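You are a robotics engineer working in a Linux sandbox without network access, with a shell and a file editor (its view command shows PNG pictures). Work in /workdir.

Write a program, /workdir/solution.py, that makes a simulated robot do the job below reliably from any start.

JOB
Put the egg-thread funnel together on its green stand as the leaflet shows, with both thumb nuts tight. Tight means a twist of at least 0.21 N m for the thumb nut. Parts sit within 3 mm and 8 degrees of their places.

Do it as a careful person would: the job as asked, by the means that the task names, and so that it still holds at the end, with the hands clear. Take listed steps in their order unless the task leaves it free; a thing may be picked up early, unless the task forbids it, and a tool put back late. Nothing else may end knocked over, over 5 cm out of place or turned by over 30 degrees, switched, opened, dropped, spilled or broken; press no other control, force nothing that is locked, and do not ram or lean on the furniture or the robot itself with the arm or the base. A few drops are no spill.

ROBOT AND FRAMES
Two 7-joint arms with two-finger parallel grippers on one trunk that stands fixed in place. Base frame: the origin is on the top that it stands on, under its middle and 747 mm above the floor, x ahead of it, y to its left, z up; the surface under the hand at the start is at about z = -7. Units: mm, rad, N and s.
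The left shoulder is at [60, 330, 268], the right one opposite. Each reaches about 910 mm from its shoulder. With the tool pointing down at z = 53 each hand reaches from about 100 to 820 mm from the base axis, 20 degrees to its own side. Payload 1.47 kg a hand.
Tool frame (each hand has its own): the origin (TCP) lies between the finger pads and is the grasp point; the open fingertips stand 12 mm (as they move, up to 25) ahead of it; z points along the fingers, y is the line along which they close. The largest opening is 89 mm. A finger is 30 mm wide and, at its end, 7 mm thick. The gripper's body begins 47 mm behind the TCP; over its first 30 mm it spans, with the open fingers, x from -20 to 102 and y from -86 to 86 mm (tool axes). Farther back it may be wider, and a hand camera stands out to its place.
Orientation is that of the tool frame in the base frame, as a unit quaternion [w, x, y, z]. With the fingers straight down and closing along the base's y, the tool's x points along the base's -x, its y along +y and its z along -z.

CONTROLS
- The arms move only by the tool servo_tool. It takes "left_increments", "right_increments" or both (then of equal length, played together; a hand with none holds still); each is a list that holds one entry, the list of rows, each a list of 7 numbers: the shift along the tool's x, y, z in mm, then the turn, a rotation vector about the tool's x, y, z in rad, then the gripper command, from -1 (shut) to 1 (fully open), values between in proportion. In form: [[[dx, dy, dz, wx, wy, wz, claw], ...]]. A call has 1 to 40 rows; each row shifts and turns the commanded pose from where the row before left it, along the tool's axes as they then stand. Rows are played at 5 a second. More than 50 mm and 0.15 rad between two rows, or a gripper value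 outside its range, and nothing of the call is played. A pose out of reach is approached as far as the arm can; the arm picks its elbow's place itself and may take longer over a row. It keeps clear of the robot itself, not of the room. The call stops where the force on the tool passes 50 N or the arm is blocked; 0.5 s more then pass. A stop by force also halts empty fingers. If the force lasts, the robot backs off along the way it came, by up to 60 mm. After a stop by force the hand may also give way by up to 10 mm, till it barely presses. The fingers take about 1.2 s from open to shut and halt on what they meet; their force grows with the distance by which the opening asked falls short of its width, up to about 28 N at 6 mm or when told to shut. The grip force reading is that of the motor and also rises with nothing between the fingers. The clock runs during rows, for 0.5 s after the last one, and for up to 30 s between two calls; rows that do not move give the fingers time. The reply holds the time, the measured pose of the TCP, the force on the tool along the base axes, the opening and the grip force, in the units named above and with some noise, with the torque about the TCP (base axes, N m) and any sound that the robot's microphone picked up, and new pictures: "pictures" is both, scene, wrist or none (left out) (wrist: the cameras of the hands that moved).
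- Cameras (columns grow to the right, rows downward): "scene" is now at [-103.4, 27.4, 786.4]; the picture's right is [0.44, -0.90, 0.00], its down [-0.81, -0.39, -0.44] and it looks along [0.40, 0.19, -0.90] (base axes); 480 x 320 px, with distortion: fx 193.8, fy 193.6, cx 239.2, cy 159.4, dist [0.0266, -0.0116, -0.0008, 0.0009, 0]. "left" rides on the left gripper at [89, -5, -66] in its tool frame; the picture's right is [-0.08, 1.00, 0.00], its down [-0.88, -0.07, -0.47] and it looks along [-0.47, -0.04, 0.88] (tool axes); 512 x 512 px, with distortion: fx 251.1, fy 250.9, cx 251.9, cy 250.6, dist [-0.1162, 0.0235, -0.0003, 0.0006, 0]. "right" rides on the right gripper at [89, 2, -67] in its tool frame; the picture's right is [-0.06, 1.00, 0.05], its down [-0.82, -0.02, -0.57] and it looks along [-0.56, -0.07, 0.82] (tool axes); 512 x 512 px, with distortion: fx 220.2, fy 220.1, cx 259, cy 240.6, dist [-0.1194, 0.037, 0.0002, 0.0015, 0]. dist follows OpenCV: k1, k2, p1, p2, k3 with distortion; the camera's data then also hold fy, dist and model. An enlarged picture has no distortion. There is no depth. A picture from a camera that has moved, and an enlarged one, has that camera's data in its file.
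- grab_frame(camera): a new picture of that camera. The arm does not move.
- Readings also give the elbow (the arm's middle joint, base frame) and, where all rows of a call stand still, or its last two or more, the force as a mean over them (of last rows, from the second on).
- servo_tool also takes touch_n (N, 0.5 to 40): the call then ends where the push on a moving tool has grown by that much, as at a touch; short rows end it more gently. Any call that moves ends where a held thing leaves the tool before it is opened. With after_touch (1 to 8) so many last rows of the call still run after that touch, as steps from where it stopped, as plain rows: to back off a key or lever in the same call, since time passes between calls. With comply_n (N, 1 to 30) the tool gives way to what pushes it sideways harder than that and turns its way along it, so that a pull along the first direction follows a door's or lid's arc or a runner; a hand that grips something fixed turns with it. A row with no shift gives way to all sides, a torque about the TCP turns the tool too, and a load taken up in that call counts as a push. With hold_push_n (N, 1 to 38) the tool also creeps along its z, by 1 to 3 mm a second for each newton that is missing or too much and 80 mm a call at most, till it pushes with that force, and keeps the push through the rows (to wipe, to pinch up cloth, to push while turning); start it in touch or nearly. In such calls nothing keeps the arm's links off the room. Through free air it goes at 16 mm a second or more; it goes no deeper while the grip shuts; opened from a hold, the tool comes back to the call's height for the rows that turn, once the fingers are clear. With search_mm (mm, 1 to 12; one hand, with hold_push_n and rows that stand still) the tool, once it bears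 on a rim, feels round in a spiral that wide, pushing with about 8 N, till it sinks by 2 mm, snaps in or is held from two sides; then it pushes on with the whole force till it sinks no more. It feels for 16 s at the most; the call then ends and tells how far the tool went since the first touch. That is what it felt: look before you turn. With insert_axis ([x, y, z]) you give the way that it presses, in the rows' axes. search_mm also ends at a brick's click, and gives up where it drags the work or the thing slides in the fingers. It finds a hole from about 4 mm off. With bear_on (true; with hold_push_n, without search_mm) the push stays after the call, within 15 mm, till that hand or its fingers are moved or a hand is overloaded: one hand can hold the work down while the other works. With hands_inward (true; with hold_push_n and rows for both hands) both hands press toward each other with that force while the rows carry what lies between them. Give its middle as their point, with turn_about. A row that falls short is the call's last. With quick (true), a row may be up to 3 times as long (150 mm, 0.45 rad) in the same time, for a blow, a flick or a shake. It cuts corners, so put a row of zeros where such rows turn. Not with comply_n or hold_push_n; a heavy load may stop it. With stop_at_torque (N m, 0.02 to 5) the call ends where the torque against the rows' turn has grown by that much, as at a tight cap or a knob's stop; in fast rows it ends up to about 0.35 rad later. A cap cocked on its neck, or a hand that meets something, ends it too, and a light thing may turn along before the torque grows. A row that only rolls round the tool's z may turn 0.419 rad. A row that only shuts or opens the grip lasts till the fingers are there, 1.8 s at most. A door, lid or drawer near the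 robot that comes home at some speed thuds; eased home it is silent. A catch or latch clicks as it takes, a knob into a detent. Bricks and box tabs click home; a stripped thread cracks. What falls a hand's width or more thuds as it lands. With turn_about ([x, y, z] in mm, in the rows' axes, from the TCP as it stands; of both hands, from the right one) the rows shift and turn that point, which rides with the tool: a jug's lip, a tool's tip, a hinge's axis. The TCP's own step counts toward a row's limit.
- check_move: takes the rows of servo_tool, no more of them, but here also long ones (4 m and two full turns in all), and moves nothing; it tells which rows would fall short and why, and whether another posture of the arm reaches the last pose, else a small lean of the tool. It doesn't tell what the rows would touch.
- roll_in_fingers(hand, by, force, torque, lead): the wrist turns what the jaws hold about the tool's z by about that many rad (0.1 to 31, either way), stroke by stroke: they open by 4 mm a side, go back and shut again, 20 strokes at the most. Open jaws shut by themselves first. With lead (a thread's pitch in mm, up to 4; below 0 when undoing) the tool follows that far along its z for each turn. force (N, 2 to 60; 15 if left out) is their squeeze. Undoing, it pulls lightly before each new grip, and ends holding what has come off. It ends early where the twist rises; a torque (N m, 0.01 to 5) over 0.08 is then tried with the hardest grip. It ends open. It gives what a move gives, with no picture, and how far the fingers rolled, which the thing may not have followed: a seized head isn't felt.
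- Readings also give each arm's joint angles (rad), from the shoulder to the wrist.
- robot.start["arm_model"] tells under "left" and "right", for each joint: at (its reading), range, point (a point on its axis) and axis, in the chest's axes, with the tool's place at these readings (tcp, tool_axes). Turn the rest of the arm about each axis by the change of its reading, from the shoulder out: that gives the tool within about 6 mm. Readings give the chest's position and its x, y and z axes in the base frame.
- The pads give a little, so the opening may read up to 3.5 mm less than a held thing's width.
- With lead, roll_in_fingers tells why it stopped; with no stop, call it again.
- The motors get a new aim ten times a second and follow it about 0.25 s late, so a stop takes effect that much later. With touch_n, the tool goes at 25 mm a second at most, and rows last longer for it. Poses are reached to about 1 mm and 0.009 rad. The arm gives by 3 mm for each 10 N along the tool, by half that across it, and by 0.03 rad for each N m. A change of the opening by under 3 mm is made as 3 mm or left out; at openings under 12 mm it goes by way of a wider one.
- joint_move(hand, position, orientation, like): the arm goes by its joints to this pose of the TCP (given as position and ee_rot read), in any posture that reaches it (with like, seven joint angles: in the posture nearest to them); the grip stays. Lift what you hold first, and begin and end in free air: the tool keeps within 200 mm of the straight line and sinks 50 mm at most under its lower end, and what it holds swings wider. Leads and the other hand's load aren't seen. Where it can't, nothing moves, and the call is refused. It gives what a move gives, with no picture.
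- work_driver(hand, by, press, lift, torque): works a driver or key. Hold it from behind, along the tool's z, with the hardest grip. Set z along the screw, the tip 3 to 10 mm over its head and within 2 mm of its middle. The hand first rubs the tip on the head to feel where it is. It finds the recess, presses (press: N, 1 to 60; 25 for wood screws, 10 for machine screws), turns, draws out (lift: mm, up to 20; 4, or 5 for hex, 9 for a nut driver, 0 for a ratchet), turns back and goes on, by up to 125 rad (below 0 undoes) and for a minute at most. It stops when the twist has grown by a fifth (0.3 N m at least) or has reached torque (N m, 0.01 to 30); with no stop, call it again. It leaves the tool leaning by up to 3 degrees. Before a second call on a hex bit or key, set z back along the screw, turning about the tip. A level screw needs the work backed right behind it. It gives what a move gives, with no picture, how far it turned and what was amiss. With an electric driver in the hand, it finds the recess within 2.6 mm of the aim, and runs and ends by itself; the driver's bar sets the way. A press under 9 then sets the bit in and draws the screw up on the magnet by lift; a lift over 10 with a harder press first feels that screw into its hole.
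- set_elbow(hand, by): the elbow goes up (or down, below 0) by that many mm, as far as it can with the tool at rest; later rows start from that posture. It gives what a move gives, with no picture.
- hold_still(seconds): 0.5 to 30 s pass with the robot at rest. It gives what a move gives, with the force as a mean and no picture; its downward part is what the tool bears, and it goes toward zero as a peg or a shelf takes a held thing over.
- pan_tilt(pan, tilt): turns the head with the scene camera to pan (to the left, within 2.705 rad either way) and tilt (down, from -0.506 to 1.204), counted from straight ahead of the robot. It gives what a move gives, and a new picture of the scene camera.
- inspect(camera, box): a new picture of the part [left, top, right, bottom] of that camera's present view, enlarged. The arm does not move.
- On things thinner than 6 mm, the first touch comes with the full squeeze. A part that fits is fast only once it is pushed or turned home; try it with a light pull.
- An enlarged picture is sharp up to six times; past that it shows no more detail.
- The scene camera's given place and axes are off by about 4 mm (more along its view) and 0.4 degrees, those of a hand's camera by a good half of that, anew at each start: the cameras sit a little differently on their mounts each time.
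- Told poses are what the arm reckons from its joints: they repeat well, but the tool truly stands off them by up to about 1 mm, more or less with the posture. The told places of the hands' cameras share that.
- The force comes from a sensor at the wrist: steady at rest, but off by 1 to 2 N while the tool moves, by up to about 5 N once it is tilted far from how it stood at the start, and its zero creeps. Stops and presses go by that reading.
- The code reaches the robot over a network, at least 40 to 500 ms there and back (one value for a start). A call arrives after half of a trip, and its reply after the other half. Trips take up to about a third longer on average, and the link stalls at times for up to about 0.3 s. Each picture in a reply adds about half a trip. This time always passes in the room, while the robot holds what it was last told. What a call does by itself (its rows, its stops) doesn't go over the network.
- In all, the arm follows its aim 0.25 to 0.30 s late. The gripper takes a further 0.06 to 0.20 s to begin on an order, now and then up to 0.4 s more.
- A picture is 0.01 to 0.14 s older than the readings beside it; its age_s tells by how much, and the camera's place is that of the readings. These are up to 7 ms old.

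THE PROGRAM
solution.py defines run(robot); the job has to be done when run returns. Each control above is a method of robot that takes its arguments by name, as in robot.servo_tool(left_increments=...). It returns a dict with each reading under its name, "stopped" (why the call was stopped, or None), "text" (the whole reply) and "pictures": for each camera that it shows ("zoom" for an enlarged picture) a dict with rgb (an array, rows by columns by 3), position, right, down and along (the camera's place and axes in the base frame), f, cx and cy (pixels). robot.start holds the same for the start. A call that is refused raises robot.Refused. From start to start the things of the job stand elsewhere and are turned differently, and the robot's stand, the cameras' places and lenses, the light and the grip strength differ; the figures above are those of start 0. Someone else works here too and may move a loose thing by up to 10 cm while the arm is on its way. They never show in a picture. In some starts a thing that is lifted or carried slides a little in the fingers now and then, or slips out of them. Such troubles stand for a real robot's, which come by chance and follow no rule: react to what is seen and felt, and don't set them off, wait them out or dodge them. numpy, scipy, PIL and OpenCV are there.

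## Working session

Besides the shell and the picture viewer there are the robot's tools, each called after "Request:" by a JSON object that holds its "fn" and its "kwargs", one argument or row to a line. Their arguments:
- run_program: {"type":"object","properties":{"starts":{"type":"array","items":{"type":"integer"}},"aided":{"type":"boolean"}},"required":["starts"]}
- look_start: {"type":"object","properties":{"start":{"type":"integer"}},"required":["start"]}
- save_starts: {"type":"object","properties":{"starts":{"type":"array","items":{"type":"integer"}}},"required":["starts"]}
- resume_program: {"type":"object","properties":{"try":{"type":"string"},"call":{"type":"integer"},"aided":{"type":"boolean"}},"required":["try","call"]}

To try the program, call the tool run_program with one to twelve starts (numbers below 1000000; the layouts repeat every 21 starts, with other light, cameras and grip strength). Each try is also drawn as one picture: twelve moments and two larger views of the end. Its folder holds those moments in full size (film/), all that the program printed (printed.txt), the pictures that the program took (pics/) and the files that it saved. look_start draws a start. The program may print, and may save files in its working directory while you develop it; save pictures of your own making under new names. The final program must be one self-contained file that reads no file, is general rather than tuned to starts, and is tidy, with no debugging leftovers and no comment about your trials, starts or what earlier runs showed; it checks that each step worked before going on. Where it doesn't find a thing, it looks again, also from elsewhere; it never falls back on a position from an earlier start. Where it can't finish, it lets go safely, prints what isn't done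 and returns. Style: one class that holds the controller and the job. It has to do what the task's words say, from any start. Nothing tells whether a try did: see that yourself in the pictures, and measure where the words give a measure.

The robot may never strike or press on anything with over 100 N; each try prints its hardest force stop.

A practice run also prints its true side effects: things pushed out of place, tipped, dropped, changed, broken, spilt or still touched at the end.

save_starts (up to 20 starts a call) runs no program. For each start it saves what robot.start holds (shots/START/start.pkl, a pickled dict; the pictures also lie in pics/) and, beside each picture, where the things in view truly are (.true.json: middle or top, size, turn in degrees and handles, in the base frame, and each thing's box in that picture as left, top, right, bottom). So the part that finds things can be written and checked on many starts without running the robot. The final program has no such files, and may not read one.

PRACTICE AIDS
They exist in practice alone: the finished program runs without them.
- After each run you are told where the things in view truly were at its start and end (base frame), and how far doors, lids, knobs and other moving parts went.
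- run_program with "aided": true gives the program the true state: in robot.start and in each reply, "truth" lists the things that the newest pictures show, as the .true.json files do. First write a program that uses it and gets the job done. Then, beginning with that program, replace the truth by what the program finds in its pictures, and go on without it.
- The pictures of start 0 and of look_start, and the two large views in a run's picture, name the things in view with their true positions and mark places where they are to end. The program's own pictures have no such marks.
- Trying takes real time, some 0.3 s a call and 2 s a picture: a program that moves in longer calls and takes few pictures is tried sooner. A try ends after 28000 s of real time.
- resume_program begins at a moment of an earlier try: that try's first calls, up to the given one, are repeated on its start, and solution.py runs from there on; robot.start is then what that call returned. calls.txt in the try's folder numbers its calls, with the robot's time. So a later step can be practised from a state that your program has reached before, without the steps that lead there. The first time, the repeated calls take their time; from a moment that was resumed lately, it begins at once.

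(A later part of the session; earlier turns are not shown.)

Request:
{"fn": "run_program", "kwargs": {
  "starts": [387,388,389,390,391,392,393,394,395,396,397,398]
}}

```text
start 387: the program ran to its end; ended at 1147 s after 636 calls; force stops 0; side effects: none; picture: runs/079_start387/film.png
truly, at the start (base frame, mm): drip pan middle [228.0, -340.0, 8.0], turned 100.0 degrees; spout plate middle [207.0, 518.0, 17.0], turned 66.0 degrees; gasket middle [302.0, 498.0, 15.0], turned 81.0 degrees; copper funnel middle [451.0, 388.0, 25.0], turned 71.0 degrees; brass spout middle [163.0, 171.0, 1.0], turned -36.0 degrees; brass spout middle [452.0, -185.0, 1.0], turned -108.0 degrees; brass spout middle [113.0, -92.0, 1.0], turned -27.0 degrees; brass spout middle [418.0, -234.0, 1.0], turned -7.0 degrees; brass spout middle [342.0, -157.0, 1.0], turned -70.0 degrees; yolk sieve middle [400.0, -53.0, 13.0], turned -54.0 degrees; funnel lid middle [444.0, 162.0, 11.0], turned 115.0 degrees; thumb nut middle [95.0, -189.0, 5.0], turned -25.0 degrees; thumb nut middle [508.0, -97.0, 5.0], turned -11.0 degrees; leaflet middle [667.0, 162.0, 128.0], turned -100.0 degrees; funnel stand middle [298.0, 203.0, 54.0], turned -94.0 degrees; spout rack middle [258.0, -90.0, 13.0], turned -87.0 degrees
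truly, at the end (base frame, mm): drip pan middle [298.0, 204.0, 22.0], turned 86.0 degrees; spout plate middle [298.0, 202.0, 94.0], turned 86.0 degrees; gasket middle [298.0, 203.0, 100.0], turned -94.0 degrees; copper funnel middle [298.0, 202.0, 132.0], turned 86.0 degrees; yolk sieve middle [298.0, 202.0, 155.0], turned -94.0 degrees; funnel lid middle [299.0, 203.0, 182.0], turned 87.0 degrees; thumb nut middle [291.0, 97.0, 115.0], turned -47.0 degrees; thumb nut middle [305.0, 309.0, 115.0], turned -164.0 degrees
Trying again: the right arm refuses its way.
Trying again: the right arm refuses its way.
Trying again: the right arm refuses its way.
Trying again: the right arm refuses its way.
The funnel is together.

start 388: the program ran to its end; ended at 1181 s after 622 calls; force stops 0; side effects: none; picture: runs/079_start388/film.png
truly, at the start (base frame, mm): drip pan middle [421.0, -623.0, 3.0], turned -175.0 degrees; spout plate middle [123.0, 130.0, 12.0], turned 75.0 degrees; gasket middle [206.0, 114.0, 10.0], turned 80.0 degrees; copper funnel middle [362.0, -7.0, 20.0], turned 111.0 degrees; brass spout middle [406.0, -202.0, -4.0], turned -154.0 degrees; brass spout middle [87.0, -479.0, -4.0], turned 175.0 degrees; brass spout middle [273.0, -547.0, -4.0], turned -73.0 degrees; brass spout middle [243.0, -512.0, 16.0], turned 34.0 degrees; brass spout middle [348.0, -305.0, -4.0], turned -84.0 degrees; yolk sieve middle [443.0, -442.0, 8.0], turned -99.0 degrees; funnel lid middle [68.0, -139.0, 6.0], turned 113.0 degrees; thumb nut middle [25.0, -445.0, 0.0], turned -48.0 degrees; thumb nut middle [323.0, -387.0, 0.0], turned 88.0 degrees; leaflet middle [545.0, -105.0, 123.0], turned -77.0 degrees; funnel stand middle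 [204.0, -164.0, 49.0], turned -80.0 degrees; plate rest middle [164.0, 124.0, -1.0], turned -99.0 degrees
truly, at the end (base frame, mm): drip pan middle [203.0, -165.0, 17.0], turned -80.0 degrees; spout plate middle [204.0, -163.0, 89.0], turned 100.0 degrees; gasket middle [204.0, -165.0, 95.0], turned 100.0 degrees; copper funnel middle [203.0, -164.0, 127.0], turned 100.0 degrees; yolk sieve middle [203.0, -163.0, 150.0], turned -80.0 degrees; funnel lid middle [204.0, -163.0, 177.0], turned -80.0 degrees; thumb nut middle [186.0, -60.0, 110.0], turned 0.0 degrees; thumb nut middle [221.0, -269.0, 110.0], turned -173.0 degrees; leaflet middle [545.0, -105.0, 123.0], turned -77.0 degrees
The funnel is together.

start 389: the program ran to its end; ended at 1395 s after 677 calls; force stops 0; side effects: none; picture: runs/079_start389/film.png
truly, at the start (base frame, mm): drip pan middle [396.0, -8.0, 7.0], turned -90.0 degrees; spout plate middle [97.0, 565.0, 16.0], turned 131.0 degrees; gasket middle [184.0, 611.0, 14.0], turned 128.0 degrees; copper funnel middle [370.0, 541.0, 24.0], turned -91.0 degrees; brass spout middle [582.0, 85.0, -1.0], turned -160.0 degrees; brass spout middle [530.0, -96.0, -1.0], turned 64.0 degrees; brass spout middle [342.0, 387.0, -1.0], turned -56.0 degrees; brass spout middle [213.0, -145.0, -1.0], turned 78.0 degrees; brass spout middle [326.0, -210.0, -1.0], turned -5.0 degrees; yolk sieve middle [393.0, 186.0, 12.0], turned 104.0 degrees; funnel lid middle [291.0, 17.0, 10.0], turned -83.0 degrees; thumb nut middle [526.0, -27.0, 4.0], turned -120.0 degrees; thumb nut middle [111.0, -43.0, 4.0], turned 74.0 degrees; leaflet middle [584.0, 369.0, 126.0], turned -92.0 degrees; spout rack middle [218.0, 21.0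, 12.0], turned -84.0 degrees; funnel stand middle [225.0, 289.0, 53.0], turned -84.0 degrees
truly, at the end (base frame, mm): drip pan middle [225.0, 289.0, 21.0], turned 96.0 degrees; spout plate middle [225.0, 289.0, 93.0], turned -84.0 degrees; gasket middle [224.0, 289.0, 99.0], turned 96.0 degrees; copper funnel middle [224.0, 289.0, 131.0], turned -84.0 degrees; yolk sieve middle [224.0, 289.0, 154.0], turned 96.0 degrees; funnel lid middle [224.0, 289.0, 181.0], turned -84.0 degrees; thumb nut middle [236.0, 183.0, 114.0], turned -94.0 degrees; thumb nut middle [213.0, 394.0, 114.0], turned -6.0 degrees; plate rest middle [144.0, 587.0, 3.0], turned -58.0 degrees
Trying again: the left hand was stopped: stopped in row 8 (left hand): the held thing left the tool; the commanded pose is now the measured one.
Trying again: the spout isn't in the fingers.
Trying again: the funnel has slid in the fingers.
Trying again: the left arm was stopped: stopped (left hand): the held thing left the tool; the commanded pose is now the measured one.
Trying again: the thumb nut isn't in the fingers.
The funnel is together.

start 390: the program ran to its end; ended at 1218 s after 670 calls; force stops 0; side effects: none; picture: runs/079_start390/film.png
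truly, at the start (base frame, mm): drip pan middle [270.0, -391.0, 8.0], turned 161.0 degrees; spout plate middle [139.0, 476.0, 17.0], turned 99.0 degrees; gasket middle [229.0, 482.0, 15.0], turned -84.0 degrees; copper funnel middle [385.0, 396.0, 25.0], turned -104.0 degrees; brass spout middle [68.0, -156.0, 0.0], turned -61.0 degrees; brass spout middle [347.0, 184.0, 0.0], turned -144.0 degrees; brass spout middle [343.0, 70.0, 0.0], turned 167.0 degrees; brass spout middle [129.0, 81.0, 0.0], turned 71.0 degrees; brass spout middle [91.0, -66.0, 0.0], turned -58.0 degrees; yolk sieve middle [362.0, -164.0, 13.0], turned -9.0 degrees; funnel lid middle [433.0, -18.0, 11.0], turned 40.0 degrees; thumb nut middle [556.0, -93.0, 5.0], turned -81.0 degrees; thumb nut middle [383.0, -308.0, 5.0], turned -32.0 degrees; leaflet middle [607.0, 222.0, 127.0], turned -87.0 degrees; funnel stand middle [227.0, 144.0, 54.0], turned -84.0 degrees; spout rack middle [220.0, -124.0, 21.0], turned -84.0 degrees
truly, at the end (base frame, mm): drip pan middle [227.0, 143.0, 22.0], turned -84.0 degrees; spout plate middle [226.0, 143.0, 94.0], turned -84.0 degrees; gasket middle [227.0, 143.0, 99.0], turned -84.0 degrees; copper funnel middle [227.0, 143.0, 131.0], turned 96.0 degrees; yolk sieve middle [227.0, 143.0, 154.0], turned 96.0 degrees; funnel lid middle [228.0, 142.0, 181.0], turned -84.0 degrees; thumb nut middle [238.0, 38.0, 114.0], turned 36.0 degrees; thumb nut middle [216.0, 249.0, 114.0], turned 46.0 degrees; plate rest middle [185.0, 477.0, 4.0], turned -84.0 degrees
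Trying again: the spout plate has slid in the fingers.
Trying again: the left arm refuses its way.
Trying again: the left arm took another posture.
Trying again: the thumb nut isn't in the fingers.
The funnel is together.

start 391: the program ran to its end; ended at 1183 s after 611 calls; force stops 0; side effects: none; picture: runs/079_start391/film.png
truly, at the start (base frame, mm): drip pan middle [439.0, -17.0, 9.0], turned -34.0 degrees; spout plate middle [240.0, 491.0, 18.0], turned -105.0 degrees; gasket middle [330.0, 455.0, 16.0], turned 77.0 degrees; copper funnel middle [462.0, 442.0, 26.0], turned -102.0 degrees; brass spout middle [157.0, 106.0, 1.0], turned 61.0 degrees; brass spout middle [273.0, -237.0, 1.0], turned -162.0 degrees; brass spout middle [525.0, 84.0, 1.0], turned -15.0 degrees; brass spout middle [99.0, 129.0, 1.0], turned 58.0 degrees; brass spout middle [435.0, -114.0, 1.0], turned -15.0 degrees; yolk sieve middle [419.0, -263.0, 14.0], turned -61.0 degrees; funnel lid middle [307.0, -83.0, 12.0], turned -84.0 degrees; thumb nut middle [155.0, -291.0, 6.0], turned 106.0 degrees; thumb nut middle [69.0, -196.0, 6.0], turned -135.0 degrees; funnel stand middle [296.0, 173.0, 55.0], turned -97.0 degrees; leaflet middle [681.0, 192.0, 128.0], turned -100.0 degrees; spout rack middle [227.0, -85.0, 14.0], turned -97.0 degrees
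truly, at the end (base frame, mm): drip pan middle [296.0, 174.0, 23.0], turned -97.0 degrees; spout plate middle [296.0, 173.0, 95.0], turned 83.0 degrees; gasket middle [296.0, 173.0, 101.0], turned -97.0 degrees; copper funnel middle [296.0, 173.0, 133.0], turned 83.0 degrees; brass spout middle [299.0, 196.0, 89.0], turned -59.0 degrees; brass spout middle [296.0, 173.0, 89.0], turned -39.0 degrees; brass spout middle [291.0, 127.0, 89.0], turned -137.0 degrees; brass spout middle [301.0, 219.0, 89.0], turned -35.0 degrees; brass spout middle [294.0, 150.0, 89.0], turned -59.0 degrees; yolk sieve middle [296.0, 174.0, 156.0], turned 83.0 degrees; funnel lid middle [297.0, 174.0, 183.0], turned -98.0 degrees; thumb nut middle [309.0, 279.0, 116.0], turned 154.0 degrees; thumb nut middle [282.0, 68.0, 116.0], turned 115.0 degrees
The funnel is together.

start 392: the program ran to its end; ended at 1537 s after 729 calls; force stops 0; side effects: none; picture: runs/079_start392/film.png
truly, at the start (base frame, mm): drip pan middle [306.0, 98.0, 10.0], turned -80.0 degrees; spout plate middle [-7.0, 643.0, 19.0], turned 79.0 degrees; gasket middle [98.0, 598.0, 17.0], turned 70.0 degrees; copper funnel middle [291.0, 597.0, 27.0], turned 111.0 degrees; brass spout middle [330.0, -113.0, 3.0], turned 135.0 degrees; brass spout middle [175.0, -44.0, 3.0], turned -179.0 degrees; brass spout middle [319.0, 328.0, 3.0], turned 67.0 degrees; brass spout middle [521.0, -12.0, 3.0], turned -121.0 degrees; brass spout middle [401.0, 17.0, 3.0], turned -80.0 degrees; yolk sieve middle [168.0, -187.0, 15.0], turned -40.0 degrees; funnel lid middle [419.0, 152.0, 13.0], turned -90.0 degrees; thumb nut middle [375.0, -39.0, 7.0], turned 81.0 degrees; thumb nut middle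 [87.0, 196.0, 7.0], turned 25.0 degrees; leaflet middle [550.0, 374.0, 130.0], turned -77.0 degrees; spout rack middle [222.0, 39.0, 15.0], turned -76.0 degrees; funnel stand middle [204.0, 309.0, 56.0], turned -72.0 degrees
truly, at the end (base frame, mm): drip pan middle [204.0, 308.0, 24.0], turned 108.0 degrees; spout plate middle [204.0, 309.0, 96.0], turned 108.0 degrees; gasket middle [204.0, 308.0, 102.0], turned -72.0 degrees; copper funnel middle [204.0, 308.0, 134.0], turned 108.0 degrees; yolk sieve middle [203.0, 307.0, 157.0], turned -72.0 degrees; funnel lid middle [204.0, 308.0, 184.0], turned 108.0 degrees; thumb nut middle [172.0, 410.0, 117.0], turned -163.0 degrees; thumb nut middle [237.0, 208.0, 117.0], turned -147.0 degrees; plate rest middle [56.0, 614.0, 6.0], turned -107.0 degrees
Trying again: the spout plate stopped 24 mm above its seat.
Trying again: the left arm was stopped: stopped (left hand): the held thing left the tool; the commanded pose is now the measured one.
Trying again: the spout isn't in the fingers.
Trying again: the left arm was stopped: stopped (left hand): the held thing left the tool; the commanded pose is now the measured one.
Trying again: the spout isn't in the fingers.
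Trying again: the fingers met something at the spout.
The funnel is together.

start 393: the program ran to its end; ended at 1275 s after 656 calls; force stops 0; side effects: none; picture: runs/079_start393/film.png
truly, at the start (base frame, mm): drip pan middle [380.0, -6.0, 3.0], turned -105.0 degrees; spout plate middle [215.0, 556.0, 12.0], turned 56.0 degrees; gasket middle [272.0, 484.0, 10.0], turned 60.0 degrees; copper funnel middle [525.0, 486.0, 20.0], turned 100.0 degrees; brass spout middle [42.0, -156.0, -4.0], turned -42.0 degrees; brass spout middle [110.0, -128.0, -4.0], turned -135.0 degrees; brass spout middle [151.0, 211.0, -4.0], turned 171.0 degrees; brass spout middle [485.0, -9.0, -4.0], turned -170.0 degrees; brass spout middle [151.0, -4.0, -4.0], turned 99.0 degrees; yolk sieve middle [486.0, -116.0, 8.0], turned -162.0 degrees; funnel lid middle [425.0, 175.0, 6.0], turned -131.0 degrees; thumb nut middle [315.0, -274.0, 0.0], turned -167.0 degrees; thumb nut middle [393.0, -230.0, 0.0], turned 100.0 degrees; spout rack middle [249.0, -131.0, 8.0], turned -104.0 degrees; leaflet middle [655.0, 142.0, 123.0], turned -101.0 degrees; funnel stand middle [288.0, 170.0, 50.0], turned -96.0 degrees
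truly, at the end (base frame, mm): drip pan middle [287.0, 170.0, 17.0], turned -96.0 degrees; spout plate middle [288.0, 170.0, 89.0], turned -96.0 degrees; gasket middle [288.0, 170.0, 95.0], turned 84.0 degrees; copper funnel middle [288.0, 171.0, 127.0], turned 84.0 degrees; yolk sieve middle [288.0, 171.0, 150.0], turned -96.0 degrees; funnel lid middle [288.0, 170.0, 177.0], turned -96.0 degrees; thumb nut middle [276.0, 65.0, 110.0], turned -24.0 degrees; thumb nut middle [300.0, 276.0, 110.0], turned -59.0 degrees
Trying again: the drip pan isn't where it was.
Trying again: the drip pan was pushed out to make room for a grip.
The funnel is together.

start 394: the program ran to its end; ended at 1367 s after 698 calls; force stops 0; side effects: none; picture: runs/079_start394/film.png
truly, at the start (base frame, mm): drip pan middle [447.0, -98.0, 10.0], turned 155.0 degrees; spout plate middle [280.0, 533.0, 19.0], turned 74.0 degrees; gasket middle [352.0, 494.0, 17.0], turned 67.0 degrees; copper funnel middle [494.0, 472.0, 27.0], turned 69.0 degrees; brass spout middle [77.0, -102.0, 3.0], turned -39.0 degrees; brass spout middle [267.0, -197.0, 3.0], turned -144.0 degrees; brass spout middle [258.0, -62.0, 3.0], turned -133.0 degrees; brass spout middle [108.0, 86.0, 3.0], turned 15.0 degrees; brass spout middle [288.0, -10.0, 3.0], turned -142.0 degrees; yolk sieve middle [416.0, 72.0, 15.0], turned 90.0 degrees; funnel lid middle [351.0, -279.0, 13.0], turned 55.0 degrees; thumb nut middle [83.0, -241.0, 7.0], turned 50.0 degrees; thumb nut middle [137.0, 177.0, 7.0], turned 64.0 degrees; leaflet middle [601.0, 152.0, 130.0], turned -107.0 degrees; plate rest middle [314.0, 505.0, 6.0], turned -112.0 degrees; funnel stand middle [274.0, 177.0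, 56.0], turned -104.0 degrees
truly, at the end (base frame, mm): drip pan middle [273.0, 176.0, 24.0], turned -104.0 degrees; spout plate middle [274.0, 177.0, 96.0], turned -104.0 degrees; gasket middle [273.0, 177.0, 102.0], turned 76.0 degrees; copper funnel middle [274.0, 176.0, 134.0], turned 76.0 degrees; yolk sieve middle [274.0, 176.0, 157.0], turned -104.0 degrees; funnel lid middle [274.0, 176.0, 184.0], turned 76.0 degrees; thumb nut middle [299.0, 280.0, 117.0], turned 83.0 degrees; thumb nut middle [248.0, 74.0, 117.0], turned -113.0 degrees; plate rest middle [314.0, 505.0, 6.0], turned -112.0 degrees
Trying again: the drip pan doesn't show well in the fingers.
Trying again: the drip pan has slid in the fingers.
Trying again: the left arm refuses its way.
Trying again: the right arm was stopped: stopped (right hand): the held thing left the tool; the commanded pose is now the measured one.
Trying again: the lid isn't in the fingers.
Trying again: the lid has slid in the fingers.
The funnel is together.

start 395: the program ran to its end; ended at 1486 s after 690 calls; force stops 0; side effects: none; picture: runs/079_start395/film.png
truly, at the start (base frame, mm): drip pan middle [364.0, -8.0, 7.0], turned -80.0 degrees; spout plate middle [76.0, 551.0, 16.0], turned 73.0 degrees; copper funnel middle [319.0, 537.0, 24.0], turned -114.0 degrees; brass spout middle [219.0, -176.0, 0.0], turned -91.0 degrees; brass spout middle [411.0, -123.0, 0.0], turned 100.0 degrees; brass spout middle [139.0, -4.0, 0.0], turned -33.0 degrees; brass spout middle [94.0, 249.0, 0.0], turned 128.0 degrees; brass spout middle [101.0, 163.0, 0.0], turned 151.0 degrees; yolk sieve middle [461.0, 133.0, 12.0], turned -50.0 degrees; funnel lid middle [421.0, 314.0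, 10.0], turned -94.0 degrees; thumb nut middle [115.0, 92.0, 4.0], turned 73.0 degrees; thumb nut middle [522.0, -83.0, 4.0], turned 150.0 degrees; leaflet middle [625.0, 284.0, 127.0], turned -82.0 degrees; funnel stand middle [280.0, 258.0, 53.0], turned -92.0 degrees; spout rack middle [256.0, -18.0, 12.0], turned -81.0 degrees; plate rest middle [110.0, 533.0, 3.0], turned -111.0 degrees
truly, at the end (base frame, mm): drip pan middle [280.0, 259.0, 21.0], turned -91.0 degrees; spout plate middle [281.0, 259.0, 93.0], turned -92.0 degrees; gasket middle [280.0, 258.0, 99.0], turned 89.0 degrees; copper funnel middle [280.0, 258.0, 131.0], turned 88.0 degrees; brass spout middle [282.0, 282.0, 88.0], turned -64.0 degrees; yolk sieve middle [280.0, 258.0, 154.0], turned -92.0 degrees; funnel lid middle [281.0, 258.0, 181.0], turned -92.0 degrees; thumb nut middle [283.0, 364.0, 114.0], turned 84.0 degrees; thumb nut middle [277.0, 152.0, 114.0], turned -10.0 degrees; plate rest middle [110.0, 533.0, 3.0], turned -111.0 degrees
Trying again: the spout isn't where it was.
Trying again: the thumb nut isn't where it was.
The funnel is together.

start 396: the program ran to its end; ended at 1469 s after 724 calls; force stops 0; side effects: none; picture: runs/079_start396/film.png
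truly, at the start (base frame, mm): drip pan middle [459.0, -238.0, 12.0], turned 75.0 degrees; spout plate middle [194.0, 472.0, 21.0], turned 78.0 degrees; gasket middle [302.0, 454.0, 19.0], turned 70.0 degrees; copper funnel middle [475.0, 356.0, 29.0], turned -108.0 degrees; brass spout middle [119.0, 95.0, 4.0], turned 72.0 degrees; brass spout middle [495.0, -48.0, 4.0], turned 92.0 degrees; brass spout middle [354.0, -254.0, 4.0], turned 59.0 degrees; brass spout middle [107.0, -13.0, 4.0], turned -118.0 degrees; brass spout middle [521.0, -104.0, 4.0], turned 51.0 degrees; yolk sieve middle [366.0, -106.0, 17.0], turned -174.0 degrees; funnel lid middle [433.0, 106.0, 15.0], turned -76.0 degrees; thumb nut middle [202.0, -270.0, 9.0], turned 55.0 degrees; thumb nut middle [161.0, -173.0, 9.0], turned -80.0 degrees; leaflet middle [666.0, 187.0, 131.0], turned -100.0 degrees; spout rack middle [225.0, -122.0, 17.0], turned -80.0 degrees; funnel stand middle [297.0, 155.0, 58.0], turned -96.0 degrees
truly, at the end (base frame, mm): drip pan middle [297.0, 156.0, 26.0], turned -96.0 degrees; spout plate middle [298.0, 156.0, 98.0], turned -96.0 degrees; gasket middle [297.0, 155.0, 104.0], turned 84.0 degrees; copper funnel middle [298.0, 155.0, 136.0], turned 84.0 degrees; yolk sieve middle [298.0, 154.0, 159.0], turned -96.0 degrees; funnel lid middle [299.0, 153.0, 186.0], turned -96.0 degrees; thumb nut middle [286.0, 50.0, 119.0], turned -175.0 degrees; thumb nut middle [308.0, 261.0, 119.0], turned -83.0 degrees
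Trying again: the left arm took another posture.
Trying again: the spout plate has slid in the fingers.
Trying again: the spout isn't where it was.
Trying again: the gasket has slid in the fingers.
Trying again: the left arm refuses its way.
Trying again: the left arm refuses its way.
Trying again: the left arm refuses its way.
Trying again: the left arm refuses its way.
Trying again: the left arm refuses its way.
Trying again: the sieve isn't where it was.
The funnel is together.

start 397: the program ran to its end; ended at 1728 s after 815 calls; force stops 0; side effects: none; picture: runs/079_start397/film.png
truly, at the start (base frame, mm): drip pan middle [421.0, 47.0, 6.0], turned 88.0 degrees; spout plate middle [143.0, 510.0, 15.0], turned 119.0 degrees; gasket middle [216.0, 550.0, 13.0], turned -61.0 degrees; copper funnel middle [488.0, 510.0, 23.0], turned 0.0 degrees; brass spout middle [95.0, 33.0, -2.0], turned -54.0 degrees; brass spout middle [238.0, -201.0, -2.0], turned 4.0 degrees; brass spout middle [177.0, -4.0, -2.0], turned 22.0 degrees; brass spout middle [77.0, -186.0, -2.0], turned -164.0 degrees; brass spout middle [151.0, -152.0, -2.0], turned -6.0 degrees; yolk sieve middle [313.0, -59.0, 11.0], turned -88.0 degrees; funnel lid middle [404.0, 267.0, 9.0], turned -85.0 degrees; thumb nut middle [488.0, 15.0, 3.0], turned -92.0 degrees; thumb nut middle [136.0, 85.0, 3.0], turned 66.0 degrees; leaflet middle [634.0, 127.0, 125.0], turned -92.0 degrees; plate rest middle [184.0, 524.0, 2.0], turned -55.0 degrees; funnel stand middle [268.0, 207.0, 52.0], turned -90.0 degrees
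truly, at the end (base frame, mm): drip pan middle [268.0, 207.0, 20.0], turned -90.0 degrees; spout plate middle [269.0, 206.0, 92.0], turned -90.0 degrees; gasket middle [268.0, 207.0, 98.0], turned 90.0 degrees; copper funnel middle [268.0, 207.0, 130.0], turned -90.0 degrees; yolk sieve middle [269.0, 207.0, 153.0], turned 90.0 degrees; funnel lid middle [269.0, 207.0, 180.0], turned -91.0 degrees; thumb nut middle [268.0, 101.0, 113.0], turned 11.0 degrees; thumb nut middle [268.0, 313.0, 113.0], turned 22.0 degrees; plate rest middle [184.0, 523.0, 2.0], turned -55.0 degrees
Trying again: the spout plate has slid in the fingers.
Trying again: the funnel has slid in the fingers.
Trying again: the left hand was stopped: stopped in row 3 (left hand): the held thing left the tool; the commanded pose is now the measured one.
Trying again: the sieve isn't in the fingers.
Trying again: the sieve was tipped back toward its foot.
The funnel is together.

start 398: the program ran to its end; ended at 1618 s after 833 calls; force stops 0; side effects: none; picture: runs/079_start398/film.png
truly, at the start (base frame, mm): drip pan middle [430.0, -256.0, 7.0], turned -68.0 degrees; spout plate middle [247.0, 172.0, 16.0], turned 93.0 degrees; gasket middle [329.0, 180.0, 14.0], turned 98.0 degrees; copper funnel middle [445.0, 67.0, 24.0], turned -90.0 degrees; brass spout middle [461.0, -156.0, -1.0], turned -2.0 degrees; brass spout middle [393.0, -414.0, -1.0], turned -86.0 degrees; brass spout middle [369.0, -524.0, -1.0], turned -68.0 degrees; brass spout middle [335.0, -473.0, -1.0], turned -13.0 degrees; brass spout middle [170.0, -343.0, -1.0], turned 79.0 degrees; yolk sieve middle [187.0, -612.0, 12.0], turned 64.0 degrees; funnel lid middle [466.0, -494.0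, 10.0], turned -90.0 degrees; thumb nut middle [144.0, -526.0, 4.0], turned -116.0 degrees; thumb nut middle [275.0, -576.0, 4.0], turned -167.0 degrees; funnel stand middle [283.0, -157.0, 53.0], turned -85.0 degrees; leaflet middle [636.0, -175.0, 126.0], turned -77.0 degrees; plate rest middle [288.0, 174.0, 3.0], turned -87.0 degrees
truly, at the end (base frame, mm): drip pan middle [283.0, -157.0, 21.0], turned -85.0 degrees; spout plate middle [283.0, -156.0, 93.0], turned -85.0 degrees; gasket middle [284.0, -157.0, 99.0], turned -85.0 degrees; copper funnel middle [283.0, -157.0, 131.0], turned 96.0 degrees; brass spout middle [287.0, -202.0, 87.0], turned -72.0 degrees; brass spout middle [283.0, -156.0, 87.0], turned -54.0 degrees; brass spout middle [286.0, -179.0, 87.0], turned -74.0 degrees; brass spout middle [281.0, -133.0, 87.0], turned -51.0 degrees; brass spout middle [279.0, -111.0, 87.0], turned -175.0 degrees; yolk sieve middle [283.0, -157.0, 154.0], turned 95.0 degrees; funnel lid middle [283.0, -157.0, 181.0], turned -85.0 degrees; thumb nut middle [293.0, -262.0, 114.0], turned -46.0 degrees; thumb nut middle [273.0, -51.0, 114.0], turned -116.0 degrees; plate rest middle [288.0, 174.0, 3.0], turned -87.0 degrees
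Trying again: the spout plate has slid in the fingers.
Trying again: the right arm refuses its way.
Trying again: the right hand was stopped: stopped in row 7 (right hand): the held thing left the tool; the commanded pose is now the measured one.
Trying again: the spout isn't in the fingers.
Trying again: the left arm was stopped: stopped (left hand): the held thing left the tool; the commanded pose is now the measured one.
Trying again: the spout isn't in the fingers.
Trying again: the spout isn't where it was.
Trying again: the left hand was stopped: stopped in row 12 (left hand): the held thing left the tool; the commanded pose is now the measured one.
Trying again: the spout isn't in the fingers.
Trying again: the spout isn't where it was.
Trying again: the sieve has slid in the fingers.
The funnel is together.
```

```bash
cd /workdir && cmp solution.py final_079.py && ls runs/079_start396 && sed -n 1000,1440p solution.py
```

```text
calls.txt
film
film.png
pics
printed.txt
solution.py

    def park_gaps(self, hand, joints):
        """How far each park of the other arm is from this one in all of these postures."""
        inner, outer, tool = arm_balls(self.arms[hand].chain, joints)
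        busy = np.concatenate([inner, outer, carried(tool, palm_balls(60))], 1)
        return ball_clearance(self.arms[other_hand(hand)].park_balls, busy.reshape(-1, 4))

    def park(self, hand, gaps=0.0):
        """Sends an arm to the best of its parks, given their gaps from the other arm's work."""
        arm = self.arms[hand]
        there = unlike(arm.chain, arm.parks, self.joints(hand)) < 0.3
        merit = np.minimum(gaps, 80) + 4 * np.minimum(gaps, 30) - 0.5 * np.arange(len(arm.parks))
        if not there[np.argmax(merit + 20 * there)]:
            self.travel(hand, arm.parks[np.argmax(merit)], may_clear=True)

    # Looking

    def view(self, camera, picture):
        balls = [self.body(hand)[:-2 if hand == camera else None] for hand in HANDS]
        loads = [(arm.load.kind.shape, self.tool(hand) @ arm.grip) for hand, arm in self.arms.items() if arm.load]
        view = make_view(camera, picture, np.vstack(balls + [MAST_BALLS]), loads)
        if camera in HANDS:
            view.eye = view.eye @ self.arms[camera].mount_error
        return view

    def look(self, hand, thing=None):
        """A view from a hand's camera, enlarged round a thing if one is given and it is small in the picture."""
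        arm = self.arms[hand]
        if thing:
            arm.camera.eye = self.tool(hand) @ arm.mount
            uv = pixels(arm.camera, placed(thing.pose, skin(thing.kind.shape, 10)))
            side = max(1.8 * np.ptp(uv, axis=0).max(), 90)
            if side < 300:
                corner = np.clip((uv.min(0) + uv.max(0) - side) / 2, 0, arm.camera.size - side)
                reply = self.call("inspect", camera=hand, box=np.r_[corner, corner + side].astype(int).tolist())
                return self.view(hand, reply["pictures"]["zoom"])
        return self.view(hand, self.call("grab_frame", camera=hand)["pictures"][hand])

    def find_table(self):
        pictures = [self.call("pan_tilt", pan=pan, tilt=1.1)["pictures"]["scene"] for pan in (-0.6, 0.6)]
        views = [self.view("scene", picture) for picture in pictures]
        for view in views:
            read_colours(view, self.table)
        found = search(TABLE, FLAT, views, shift(325), (225, 500), 1)
        if not found:
            raise RuntimeError("the table wasn't found")
        self.table = found[0][1] @ turn(z=np.pi * (found[0][1][0, 0] < 0))

    def outlooks(self, hand, spots):
        """Random postures high over the table, their cameras' places, and which of the spots each would show."""
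        arm, other = self.arms[hand], self.body(other_hand(hand))
        spans = (-2.4, 1.7), (-1.1, 0.3), (1.3, 2.6), (-0.6, 0.6), (-2.8, 2.8)
        joints = easy_postures(*(self.random.uniform(*span, 900) for span in spans))
        joints = joints[self.gaps(hand, joints, self.tool_balls(hand), self.solids(), other) > 30]
        inner, outer, tools = arm_balls(arm.chain, joints)
        eyes, shows = tools @ arm.mount, []
        for eye, balls in zip(eyes, np.concatenate([inner, outer], 1)):
            (x, y, z), way = local(eye, spots).T, eye[:3, 3] - spots
            shown = (np.abs(x) < 0.8 * z) & (np.abs(y + 0.3 * z) < 0.5 * z) & (norm(way) < 600)
            shown &= unit(way)[:, 2] > 0.72
            shown[shown] = ~behind_balls(eye[:3, 3], spots[shown], np.vstack([balls, other[:27], MAST_BALLS]), 8)
            shown[shown] = in_the_open(spots[shown], eye[:3, 3], self.screens())
            shows.append(shown)
        return joints, eyes[:, :3, 3], np.array(shows)

    def tour(self, spots, thing=None):
        """Views from above, so chosen that the spots show from two sides, and enlarged round a thing if given."""
        worth, views = np.full(len(spots), 3.0), []
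        for hand in HANDS:
            wanted = (spots[:, 1] > 0) | (hand == "right")
            if wanted @ worth <= 27:
                continue
            self.park(other_hand(hand))
            joints, eyes, shows = self.outlooks(hand, spots)
            shows &= wanted
            while (shows @ worth).max() > 27:
                best = np.argmax(shows @ worth / (3 + apart(joints, self.joints(hand))))
                seen = shows[best].copy()
                shows[norm(eyes - eyes[best]) < 120] &= ~seen
                with suppress(RuntimeError):
                    self.travel(hand, joints[best])
                    views.append(self.look(hand, thing))
                    worth[seen] //= 3
        return views

    def survey(self, area, radius):
        """Views of the part of the table that is within reach and in an area."""
        x, y = grid(np.linspace(-390, 390, 27), np.linspace(-625, 625, 43))
        spots = placed(self.table, np.c_[x, y, 0 * x + 8])
        reach = np.min([norm((spots - arm.chain.shoulder)[:, :2]) for arm in self.arms.values()], 0)
        spots = spots[(reach < 680) & (reach > 65) & (norm(local(area, spots)) < radius)]
        for _ in range(7):
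            spots[clearance(np.pad(spots, ((0, 0), (0, 1)))[:, None], self.screens()) < 0, 2] += 10
        return self.tour(spots)


    # Finding the things

    def of_kind(self, kind):
        return [thing for thing in self.things if thing.kind is kind]

    def screens(self, *but):
        """Everything that may hide something from a camera but what the views themselves know of."""
        return self.solids(*but)[3:] + self.at_arms(ARM_MAT)

    def guesses(self, kind, views, area, reach, count):
        """Scores and rough poses for a kind of thing, by its colour.

        The plate rest is guessed from what hides it, and a spout may also hang anywhere on the rack's edge.
        """
        if kind is REST:
            under = [shift(z=area[2, 3] - thing.pose[2, 3]) @ thing.pose
                     for thing in self.of_kind(PLATE) + self.of_kind(GASKET)]
            return [(0.5, shift(*np.mean(under, 0)[:3, 3] - pose[:3, 3]) @ pose @ turn(z=yaw) @ shift(x))
                    for pose in under for yaw, x in zip(*grid(np.linspace(-0.3, 0.3, 5), (-12, 0, 12)))]
        edge, outward = rim(RACK.shape[0], 7)
        hooks = shift(*(edge + 5.7 * outward).T) @ turn(z=np.arctan2(outward[:, 1], outward[:, 0])) @ HANGING
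        rests = faces(kind) if self.surveyed else kind.rests
        return ([guess for rest in rests for guess in search(kind, rest, views, area, reach, count)]
                + [(0.42, rack.pose @ hook) for rack in self.of_kind(RACK) for hook in hooks if kind is SPOUT])

    def candidates(self, kind, views, guesses, slack):
        """A rating and a thing, fitted to the views, for each guess that doesn't end inside the table."""
        scene, rated = self.screens(), []
        for score, pose in guesses:
            thing = make_thing(kind, pose)
            fit([thing], views, scene, slack, np.array([0.5, 0.25, 0.1]) * kind.grain)
            if not self.surveyed or lowest(thing) > self.table[2, 3] - 3.5:
                rated.append((score + 2 * thing.support, thing))
        return rated

    def adopt(self, candidates, count):
        """Adds so many of the best candidates to the known things, but none that is inside another. Returns them."""
        found = []
        for rating, thing in sorted(candidates, key=lambda pair: -pair[0]):
            core = np.r_[middle(thing) + 2 * UP, 2].reshape(1, 1, 4)
            spine = np.array([(band.x, band.y, (band.z0 + band.z1) / 2, 2) for band in thing.kind.shape])
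            alike = [(other.kind.shape, other.pose) for other in self.of_kind(thing.kind)]
            if (len(found) < count and rating > 1 and clearance(core, self.solids(*self.seated())[3:]) > 0
                    and clearance(carried(thing.pose, np.vstack([spine, as_balls(thing.kind)])), alike) > -2.5):
                found.append(thing)
                self.things.append(thing)
        return found

    def missing(self, kind):
        return sum(entry is kind for entry in INVENTORY) - len(self.of_kind(kind))

    def prepare(self, views, known):
        """Readies views for a search by colour that leaves the known solids out."""
        for view in views:
            read_colours(view, self.table)
        for shape, pose in known:
            cover(views, shape, pose)

    def identify(self, kinds, views, area, reach=WHOLE_TABLE):
        """Adds to the known things those of these kinds that are missing and that the views show in an area."""
        self.prepare(views, self.screens())
        for kind in filter(self.missing, kinds):
            guesses = self.guesses(kind, views, area, reach, 4 * self.missing(kind))
            candidates = self.candidates(kind, views, guesses, LOOSE if kind is LEAFLET else LEVEL)
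            for thing in self.adopt(candidates, self.missing(kind)):
                cover(views, kind.shape, thing.pose)

    def calibrate(self, views, slack):
        """Finds how the cameras sit on the hands from the things in many views."""
        things = [thing for thing in self.things if thing.kind not in (LEAFLET, REST, SPOUT)]
        errors = fit(things, views, self.screens(*things), slack, (2.5, 1.5, 0.8), mount_slack=MOUNTED)
        for hand, arm in self.arms.items():
            arm.mount_error = arm.mount_error @ errors[hand]

    def settle(self, thing, limit=np.inf):
        """Lays a thing on the table in its nearest way of resting, if that is no farther off than a limit."""
        thing.pose = levelled(thing.kind, thing.pose)
        rest = min(faces(thing.kind), key=lambda rest: norm((self.table @ rest - thing.pose)[2] * (50, 50, 50, 1)))
        pose = thing.pose @ turn(*cross(rest[2, :3], thing.pose[2, :3]))
        pose[2, 3] = rest[2, 3] + self.table[2, 3]
        if np.abs(placed(pose - thing.pose, skin(thing.kind.shape, 20))[:, 2]).max() < limit:
            thing.pose = pose

    def feel_table(self):
        """Takes the table's level by touching it with the fingertips."""
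        for spot in self.free_spots():
            hand = HANDS[int(spot[1, 3] < 0)]
            tool = shift(*spot[:3, 3]) @ turn(y=np.pi) @ shift(z=-fingertip(self.opening(hand)))
            found = self.stance(hand, shift(z=np.linspace(0, HOVER, 4)) @ tool, self.solids())
            if found:
                self.go_to(Move(hand, tool, FLAT, None, None, *found))
                self.arms[hand].way_out = self.arms[hand].aim
                self.slide(hand, shift(z=8) @ tool)
                if not self.slide(hand, shift(z=-8) @ tool, 1.5, touch_n=2):
                    self.table[2, 3] += (self.tool(hand) - tool)[2, 3]
                return self.withdraw(hand)

    def close_ups(self, thing):
        """Views of a thing from close above, by each hand in three turns."""
        views = []
        for hand, yaw in product(HANDS, (-2.1, 0, 2.1)):
            tool = shift(*thing.pose[:3, 3] + 185 * UP) @ turn(z=yaw) @ turn(y=np.pi)
            found = self.stance(hand, np.array([tool, tool]), self.solids())
            with suppress(RuntimeError):
                if found:
                    self.go_to(Move(hand, tool, FLAT, None, None, *found))
                    views.append(self.look(hand))
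        return views

    def take_stock(self):
        """Looks the table over for the things, twice if some don't show, and measures where they are."""
        self.things, self.surveyed, views = [], False, []
        for hand in HANDS:
            self.slide(hand, shift(z=max(345 - self.tool(hand)[2, 3], 0)) @ self.tool(hand), 40)
            self.set_opening(hand, 30)
        self.find_table()
        self.choose_parks()
        self.table[2, 3] = -5
        for _ in range(2):
            if len(self.things) < len(INVENTORY):
                views += self.survey(self.table, 1000)
                self.identify((LEAFLET, STAND, GASKET, FUNNEL, PLATE, RACK, PAN, SIEVE, LID), views, self.table)
                if len(self.things) < 5:
                    raise RuntimeError("too few things were found")
                self.calibrate(views, LEVEL)
                on_table = [thing for thing in self.things if thing.kind.rests[-1] is FLAT]
                self.table[2, 3] = np.median([thing.pose[2, 3] for thing in on_table])
                self.identify((REST, NUT, SPOUT), views, self.table)
        self.surveyed = True
        self.feel_table()
        for thing in self.things:
            if thing.kind is not LEAFLET:
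                self.settle(thing)
        self.calibrate(views + [view for stand in self.of_kind(STAND) for view in self.close_ups(stand)], RESTING)
        return True

    def levels(self, place, radius):
        """Heights over the table of the tops round a place, on which something may have come to lie."""
        rims = [local(place, placed(pose, skin([band], 50)))
                for shape, pose in self.screens() for band in shape if not band.hole]
        return np.array([rim[:, 2].max() for rim in rims if norm(rim[:, :2]).min() < radius and rim[:, 2].max() < 200])

    def leads(self, kind, place, radius, last=()):
        """Where round a place a thing may be, on the table, on other things or as it last was, the best first."""
        views, reach = self.survey(place, radius), np.minimum(0.85 * radius, WHOLE_TABLE)
        self.prepare(views, self.screens())
        candidates = self.candidates(kind, views, self.guesses(kind, views, place, reach, 8), LEVEL)
        self.prepare(views, [(thing.kind.shape, thing.pose) for thing in self.of_kind(LEAFLET) + self.of_kind(kind)])
        levels = np.unique(np.round(self.levels(place, radius) / kind.grain)) * kind.grain
        raised = [guess for level, rest in product(levels, faces(kind)[:2 if kind.falls else 3])
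                  for guess in search(kind, rest, views, shift(z=level) @ place, reach, 6)
                  if abs(clearance(carried(guess[1], as_balls(kind)), self.solids())) < kind.grain]
        raised = sorted(raised, key=lambda guess: -guess[0])[:20] + [(0.5, pose) for pose in last]
        candidates += self.candidates(kind, views, raised, LOOSE)
        return [thing for rating, thing in sorted(candidates, key=lambda pair: -pair[0]) if rating > 0.75]

    def examine(self, leads):
        """A rating (over 1 if it is there) and the thing that enlarged views show where these leads are."""
        kind, scene = leads[0].kind, self.screens()
        views = self.tour(self.random.choice(placed(leads[0].pose, skin(kind.shape, 12)), 70) + 2 * UP, leads[0])
        thing = best_fit(kind, [lead.pose for lead in leads], views, scene, LOOSE, enough=1 if kind.falls else 0.55)
        if kind is NUT:
            thing = best_fit(kind, [thing.pose] + tumbles(thing, self.table[2, 3]), views, scene, LOOSE, enough=1)
        ratings = [thing.support / (0.42 if is_round(kind) else 0.52), evidence(thing) / 30]
        if kind is FUNNEL and thing.pose[2, 2] > 0.5:
            mouth = make_thing(MOUTH, thing.pose)
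            fit([mouth], views, scene, STANDING, (0.8, 0.45))
            ratings.append(mouth.support / 0.58)
        return min(ratings), thing

    def find_again(self, kind, pose=None):
        """Looks for a thing round where it was last and then all over, and examines the best leads."""
        places = [] if pose is None else [(shift(*pose[:2, 3], self.table[2, 3]), 210, [pose])]
        for place in places + [(self.table, 1000)]:
            leads = self.leads(kind, *place)
            for _ in range(5):
                if leads:
                    near = [norm(middle(lead) - middle(leads[0])) < 25 for lead in leads]
                    for thing in self.adopt([self.examine(list(compress(leads, near)))], 1):
                        return self.settle(thing, 3.5 + max(self.table[2, 3] - lowest(thing), 0))
                    leads = list(compress(leads, np.logical_not(near)))
        print(f"The {kind.name} wasn't found.")

    def seated(self):
        return [thing for thing in self.things if thing.seated]

    def move_assembly(self, host, pose):
        """Gives the stand or a part on it a new pose, and takes the seated parts along."""
        change = pose @ inverse(host.pose)
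        for thing in self.seated():
            thing.pose = change @ thing.pose
        host.pose = pose

    def check_stand(self):
        """Makes sure from afar that the stand is where it was."""
        stand, known = self.of_kind(STAND)[0], self.things
        views = self.survey(stand.pose, 250)
        self.things = [thing for thing in known if not thing.seated and thing is not stand]
        self.identify([STAND], views, stand.pose, (140, 140))
        found, self.things = self.of_kind(STAND), known
        if not found:
            raise RuntimeError("the stand wasn't found")
        self.settle(found[0])
        pose = found[0].pose @ turn(z=np.pi * (dot(found[0].pose[:3, 0], stand.pose[:3, 0]) < 0))
        if displacement(stand, pose) > 5:
            self.move_assembly(stand, pose)
            raise RuntimeError("the stand has moved")
    # Planning

    def misgivings(self, tools, *hands):
        """How often something has gone wrong for these hands at these tool poses; with another turn it counts less."""
        return sum((norm((tools - pose)[..., :3, 3]) < 30)
                   * np.where(norm((tools - pose)[..., :3, :3]).max(-1) < 0.25, 1, 0.3)
                   for hand, pose in self.failures if hand in hands)

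    def stance(self, hand, path, solids):
        """The easiest clear postures along a straight path of tool poses and their cost, or None."""
        chain = self.arms[hand].chain
        joints = postures(chain, path[0])
        joints = joints[np.argsort(strain(chain, joints))[:60]]
        if not len(joints):
            return None
        room = palm_balls(60)[6:], solids, self.arms[other_hand(hand)].park_balls[0, :8]
        gaps = self.gaps(hand, joints, *room)
        costs = strain(chain, joints) + 15 / np.maximum(gaps, 1)
        handicap = max(norm(path[0, :2, 3] - chain.shoulder[:2]) - 420, 0) / 100
        handicap += 2 * self.misgivings(path[0], hand) ** 2
        for first in joints[np.argsort(costs + 1000 * (gaps < 6))[:min(np.sum(gaps >= 6), 9):3]]:
            way = [first]
            for pose in path[1:]:
                way.append(nearest(chain, pose, way[-1]) if way[-1] is not None else None)
            if way[-1] is not None and np.abs(np.diff(way, axis=0)).max() < 0.5:
                way = np.array(way)
                gap = min(self.gaps(hand, way, *room).min(), self.park_gaps(hand, way).max() - 14)
                if gap >= 6:
                    return way, strain(chain, way).max() + 15 / gap + handicap + 3 * max(1.1 - way[:, 3].min(), 0)
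        return None

    def grips(self, thing, skew):
        """Cost, tool pose and opening of each grip that has room at a thing, with the hand turned askew to it."""
        grip, near = grip_from(thing.kind, thing.pose[2, :3]), self.solids(thing) + self.columns()
        poses, costs = holds(grip)
        point = placed(thing.pose, grip.heights[0] * UP)[0]
        tools = shift(*point) @ turn(z=skew) @ shift(*-point) @ thing.pose @ poses
        fits = clearance(carried(poses, finger_balls(grip.width + 1)), [(thing.kind.shape, FLAT)]) > -0.5
        fits &= (tools[:, 2, 2] < -0.35) & (np.abs(tools[:, 2, 1]) < (0.75 if thing.kind.falls else 0.3))
        if not fits.any():
            return []
        choices, tools, costs = [], tools[fits], (costs + 2 * self.misgivings(tools, *HANDS))[fits] + 6 * abs(skew)
        for play, cost in ((16, 0), (8, 1.5), (28, 1.5), (44, 2))[:4 if skew else 2]:
            balls = carried(tools, gripping_balls(grip.width + play, grip.width))
            fingers = carried(tools, finger_balls(grip.width + play))
            clear = (clearance(balls, near) > 1.2) & (clearance(fingers, [(thing.kind.shape, thing.pose)]) > 2.5)
            total = costs + cost + 5 / np.maximum(clearance(balls, near[1:]), 1)
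            choices += [(total[i], tools[i], grip.width + play) for i in np.flatnonzero(clear)]
        return sorted(choices, key=lambda choice: choice[0])

    def grasps(self, thing):
        """Ways to pick a thing up, roughly the best first. What it seems to cut into must have been pushed aside."""
        solids, width = self.solids(thing), grip_from(thing.kind, thing.pose[2, :3]).width
        around = [solid for solid in solids if clearance(carried(thing.pose, as_balls(thing.kind)), [solid]) > -3]
        for cost, tool, opening in (choice for skew in thing.kind.grip.skews for choice in self.grips(thing, skew)):
            hold, balls = inverse(thing.pose) @ tool, gripping_balls(opening, width)
            load = carried(inverse(hold), as_balls(thing.kind))
            for way in HOVER * unit(np.array([UP, UP - tool[:3, 2], -tool[:3, 2]])):
                path = shift(*np.outer(way, np.linspace(0, 1, 10))) @ tool
                if (clearance(carried(path[1:], balls), solids + self.columns()).min() > 2
                        and clearance(carried(path[1:], load), around).min() > -1.5):
                    for hand in HANDS:
                        found = self.stance(hand, path[::3], solids)
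                        if found:
                            yield Move(hand, hold, thing.pose, opening, way, found[0], cost + found[1])
                    break

    def stroke(self, hand, joints, way=1):
        """How far an arm can roll its hand from a posture, to turn a nut down (1) or up (-1), with room to spare."""
        chain, angles, palm = self.arms[hand].chain, np.arange(-0.2, STROKE + 0.25, 0.1), palm_balls(46)
        rolled = joints + np.outer(way * chain.side * angles, np.eye(7)[6])
        free = self.gaps(hand, rolled, palm, self.solids(), MAST_BALLS) > 6
        free &= clearance(carried(forward(chain, rolled)[3], palm), self.columns()) > 4
        free &= np.abs(rolled[:, 6]) < chain.limits[6, 1] - 0.3
        return max(angles[np.cumprod(free[1:]).sum() * free[0]] - 0.2, 0.4)

    def placing(self, thing, hand, hold, seats, entry, drop):
        """The best way to bring a thing that is held like this down to one of these seats, or None."""
        grip, solids = grip_from(thing.kind, -hold[:3, 2]), self.solids(thing)
        opening = grip.width + (6 if thing.kind is SPOUT else 14)
        balls, near = gripping_balls(opening, grip.squeezed or grip.width), solids + self.columns()
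        rises, best = np.arange(0, drop + 0.1, 1.5), None
        for seat in seats:
            clear = clearance(carried(shift(z=rises) @ seat @ hold, balls), near) > 0.7
            rise = rises[np.argmax(clear)]
            path = shift(z=np.linspace(rise, entry + CLEAR, 7)) @ seat @ hold
            if clear.any() and clearance(carried(path, balls), near).min() > 0.5:
                found = self.stance(hand, path[::3], solids)
                cost = found and found[1] + rise / 6 + 0.1 * found[0][0, 6] ** 2
                if found and entry and thing.kind is NUT:
                    cost += 3 * (STROKE - self.stroke(hand, found[0][0]))
                if found and (best is None or cost < best.cost):
                    best = Move(hand, hold, seat, opening, rise * UP, found[0], cost)
        return best

    def seating(self, thing, hand, hold, step):
        """The best way to seat a part that is held like this, or None. A nut must lie on the tool's axis."""
        askew = step.kind is NUT and (hold[2, 2] > -0.995 or norm(hold[:2, 3]) > 3)
        if askew or grip_from(step.kind, -hold[:3, 2]) is not step.kind.grip:
            return None
        yaws = np.linspace(0, 2 * np.pi, 16 if is_round(step.kind) else 2, False)
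        seats = self.of_kind(step.host)[0].pose @ step.seat @ turn(z=yaws)
        return self.placing(thing, hand, hold, seats, step.entry, step.drop)

    def direct_grasp(self, thing, step, choices=4):
        """The best way to pick a part up from which it can go straight to its seat, or None."""
        plans = []
        for grasp in islice(self.grasps(thing), 60):
            seating = self.seating(thing, grasp.hand, grasp.hold, step)
            if seating:
                plans.append(grasp._replace(cost=grasp.cost + seating.cost))
            if len(plans) == choices:
                break
        return min(plans, key=lambda plan: plan.cost, default=None)

    def over_table(self, points):
        return np.all(np.abs(local(self.table, points)[..., :2]) < WHOLE_TABLE, -1)

    def free_spots(self, *but):
        """Poses on the table that are far from everything and easy to reach, the best first."""
        x, y = grid(np.arange(-360, 361, 30), np.arange(-570, 571, 30))
        spots = self.table @ shift(x, y)
        room = clearance(carried(spots, np.array([(0, 0, 10, 0)])), self.solids(*but)[1:], 130)
        reach = np.array([norm((spots[:, :3, 3] - arm.chain.shoulder)[:, :2]) for arm in self.arms.values()])
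        merit = room - 0.5 * np.abs(reach.min(0) - 370) - 0.2 * np.maximum(reach.max(0) - 650, 0)
        chosen = []
        for i in np.argsort(-merit)[:300]:
            if room[i] > 45 and all(norm((spots[i] - spot)[:3, 3]) > 100 for spot in chosen):
                chosen.append(spots[i])
        return chosen[:9]

    def laying_down(self, thing, hand, hold, step=None):
        """A way to lay a held thing on the table, or None.

        With a step it has to allow a new grip that serves the step; without one, it may lie on another face or topple.
        """
        kind, solids, held_at, best = thing.kind, self.solids(thing), thing.pose, None
        drop, symmetry = (4, 8) if is_round(kind) else (11, 2)
```

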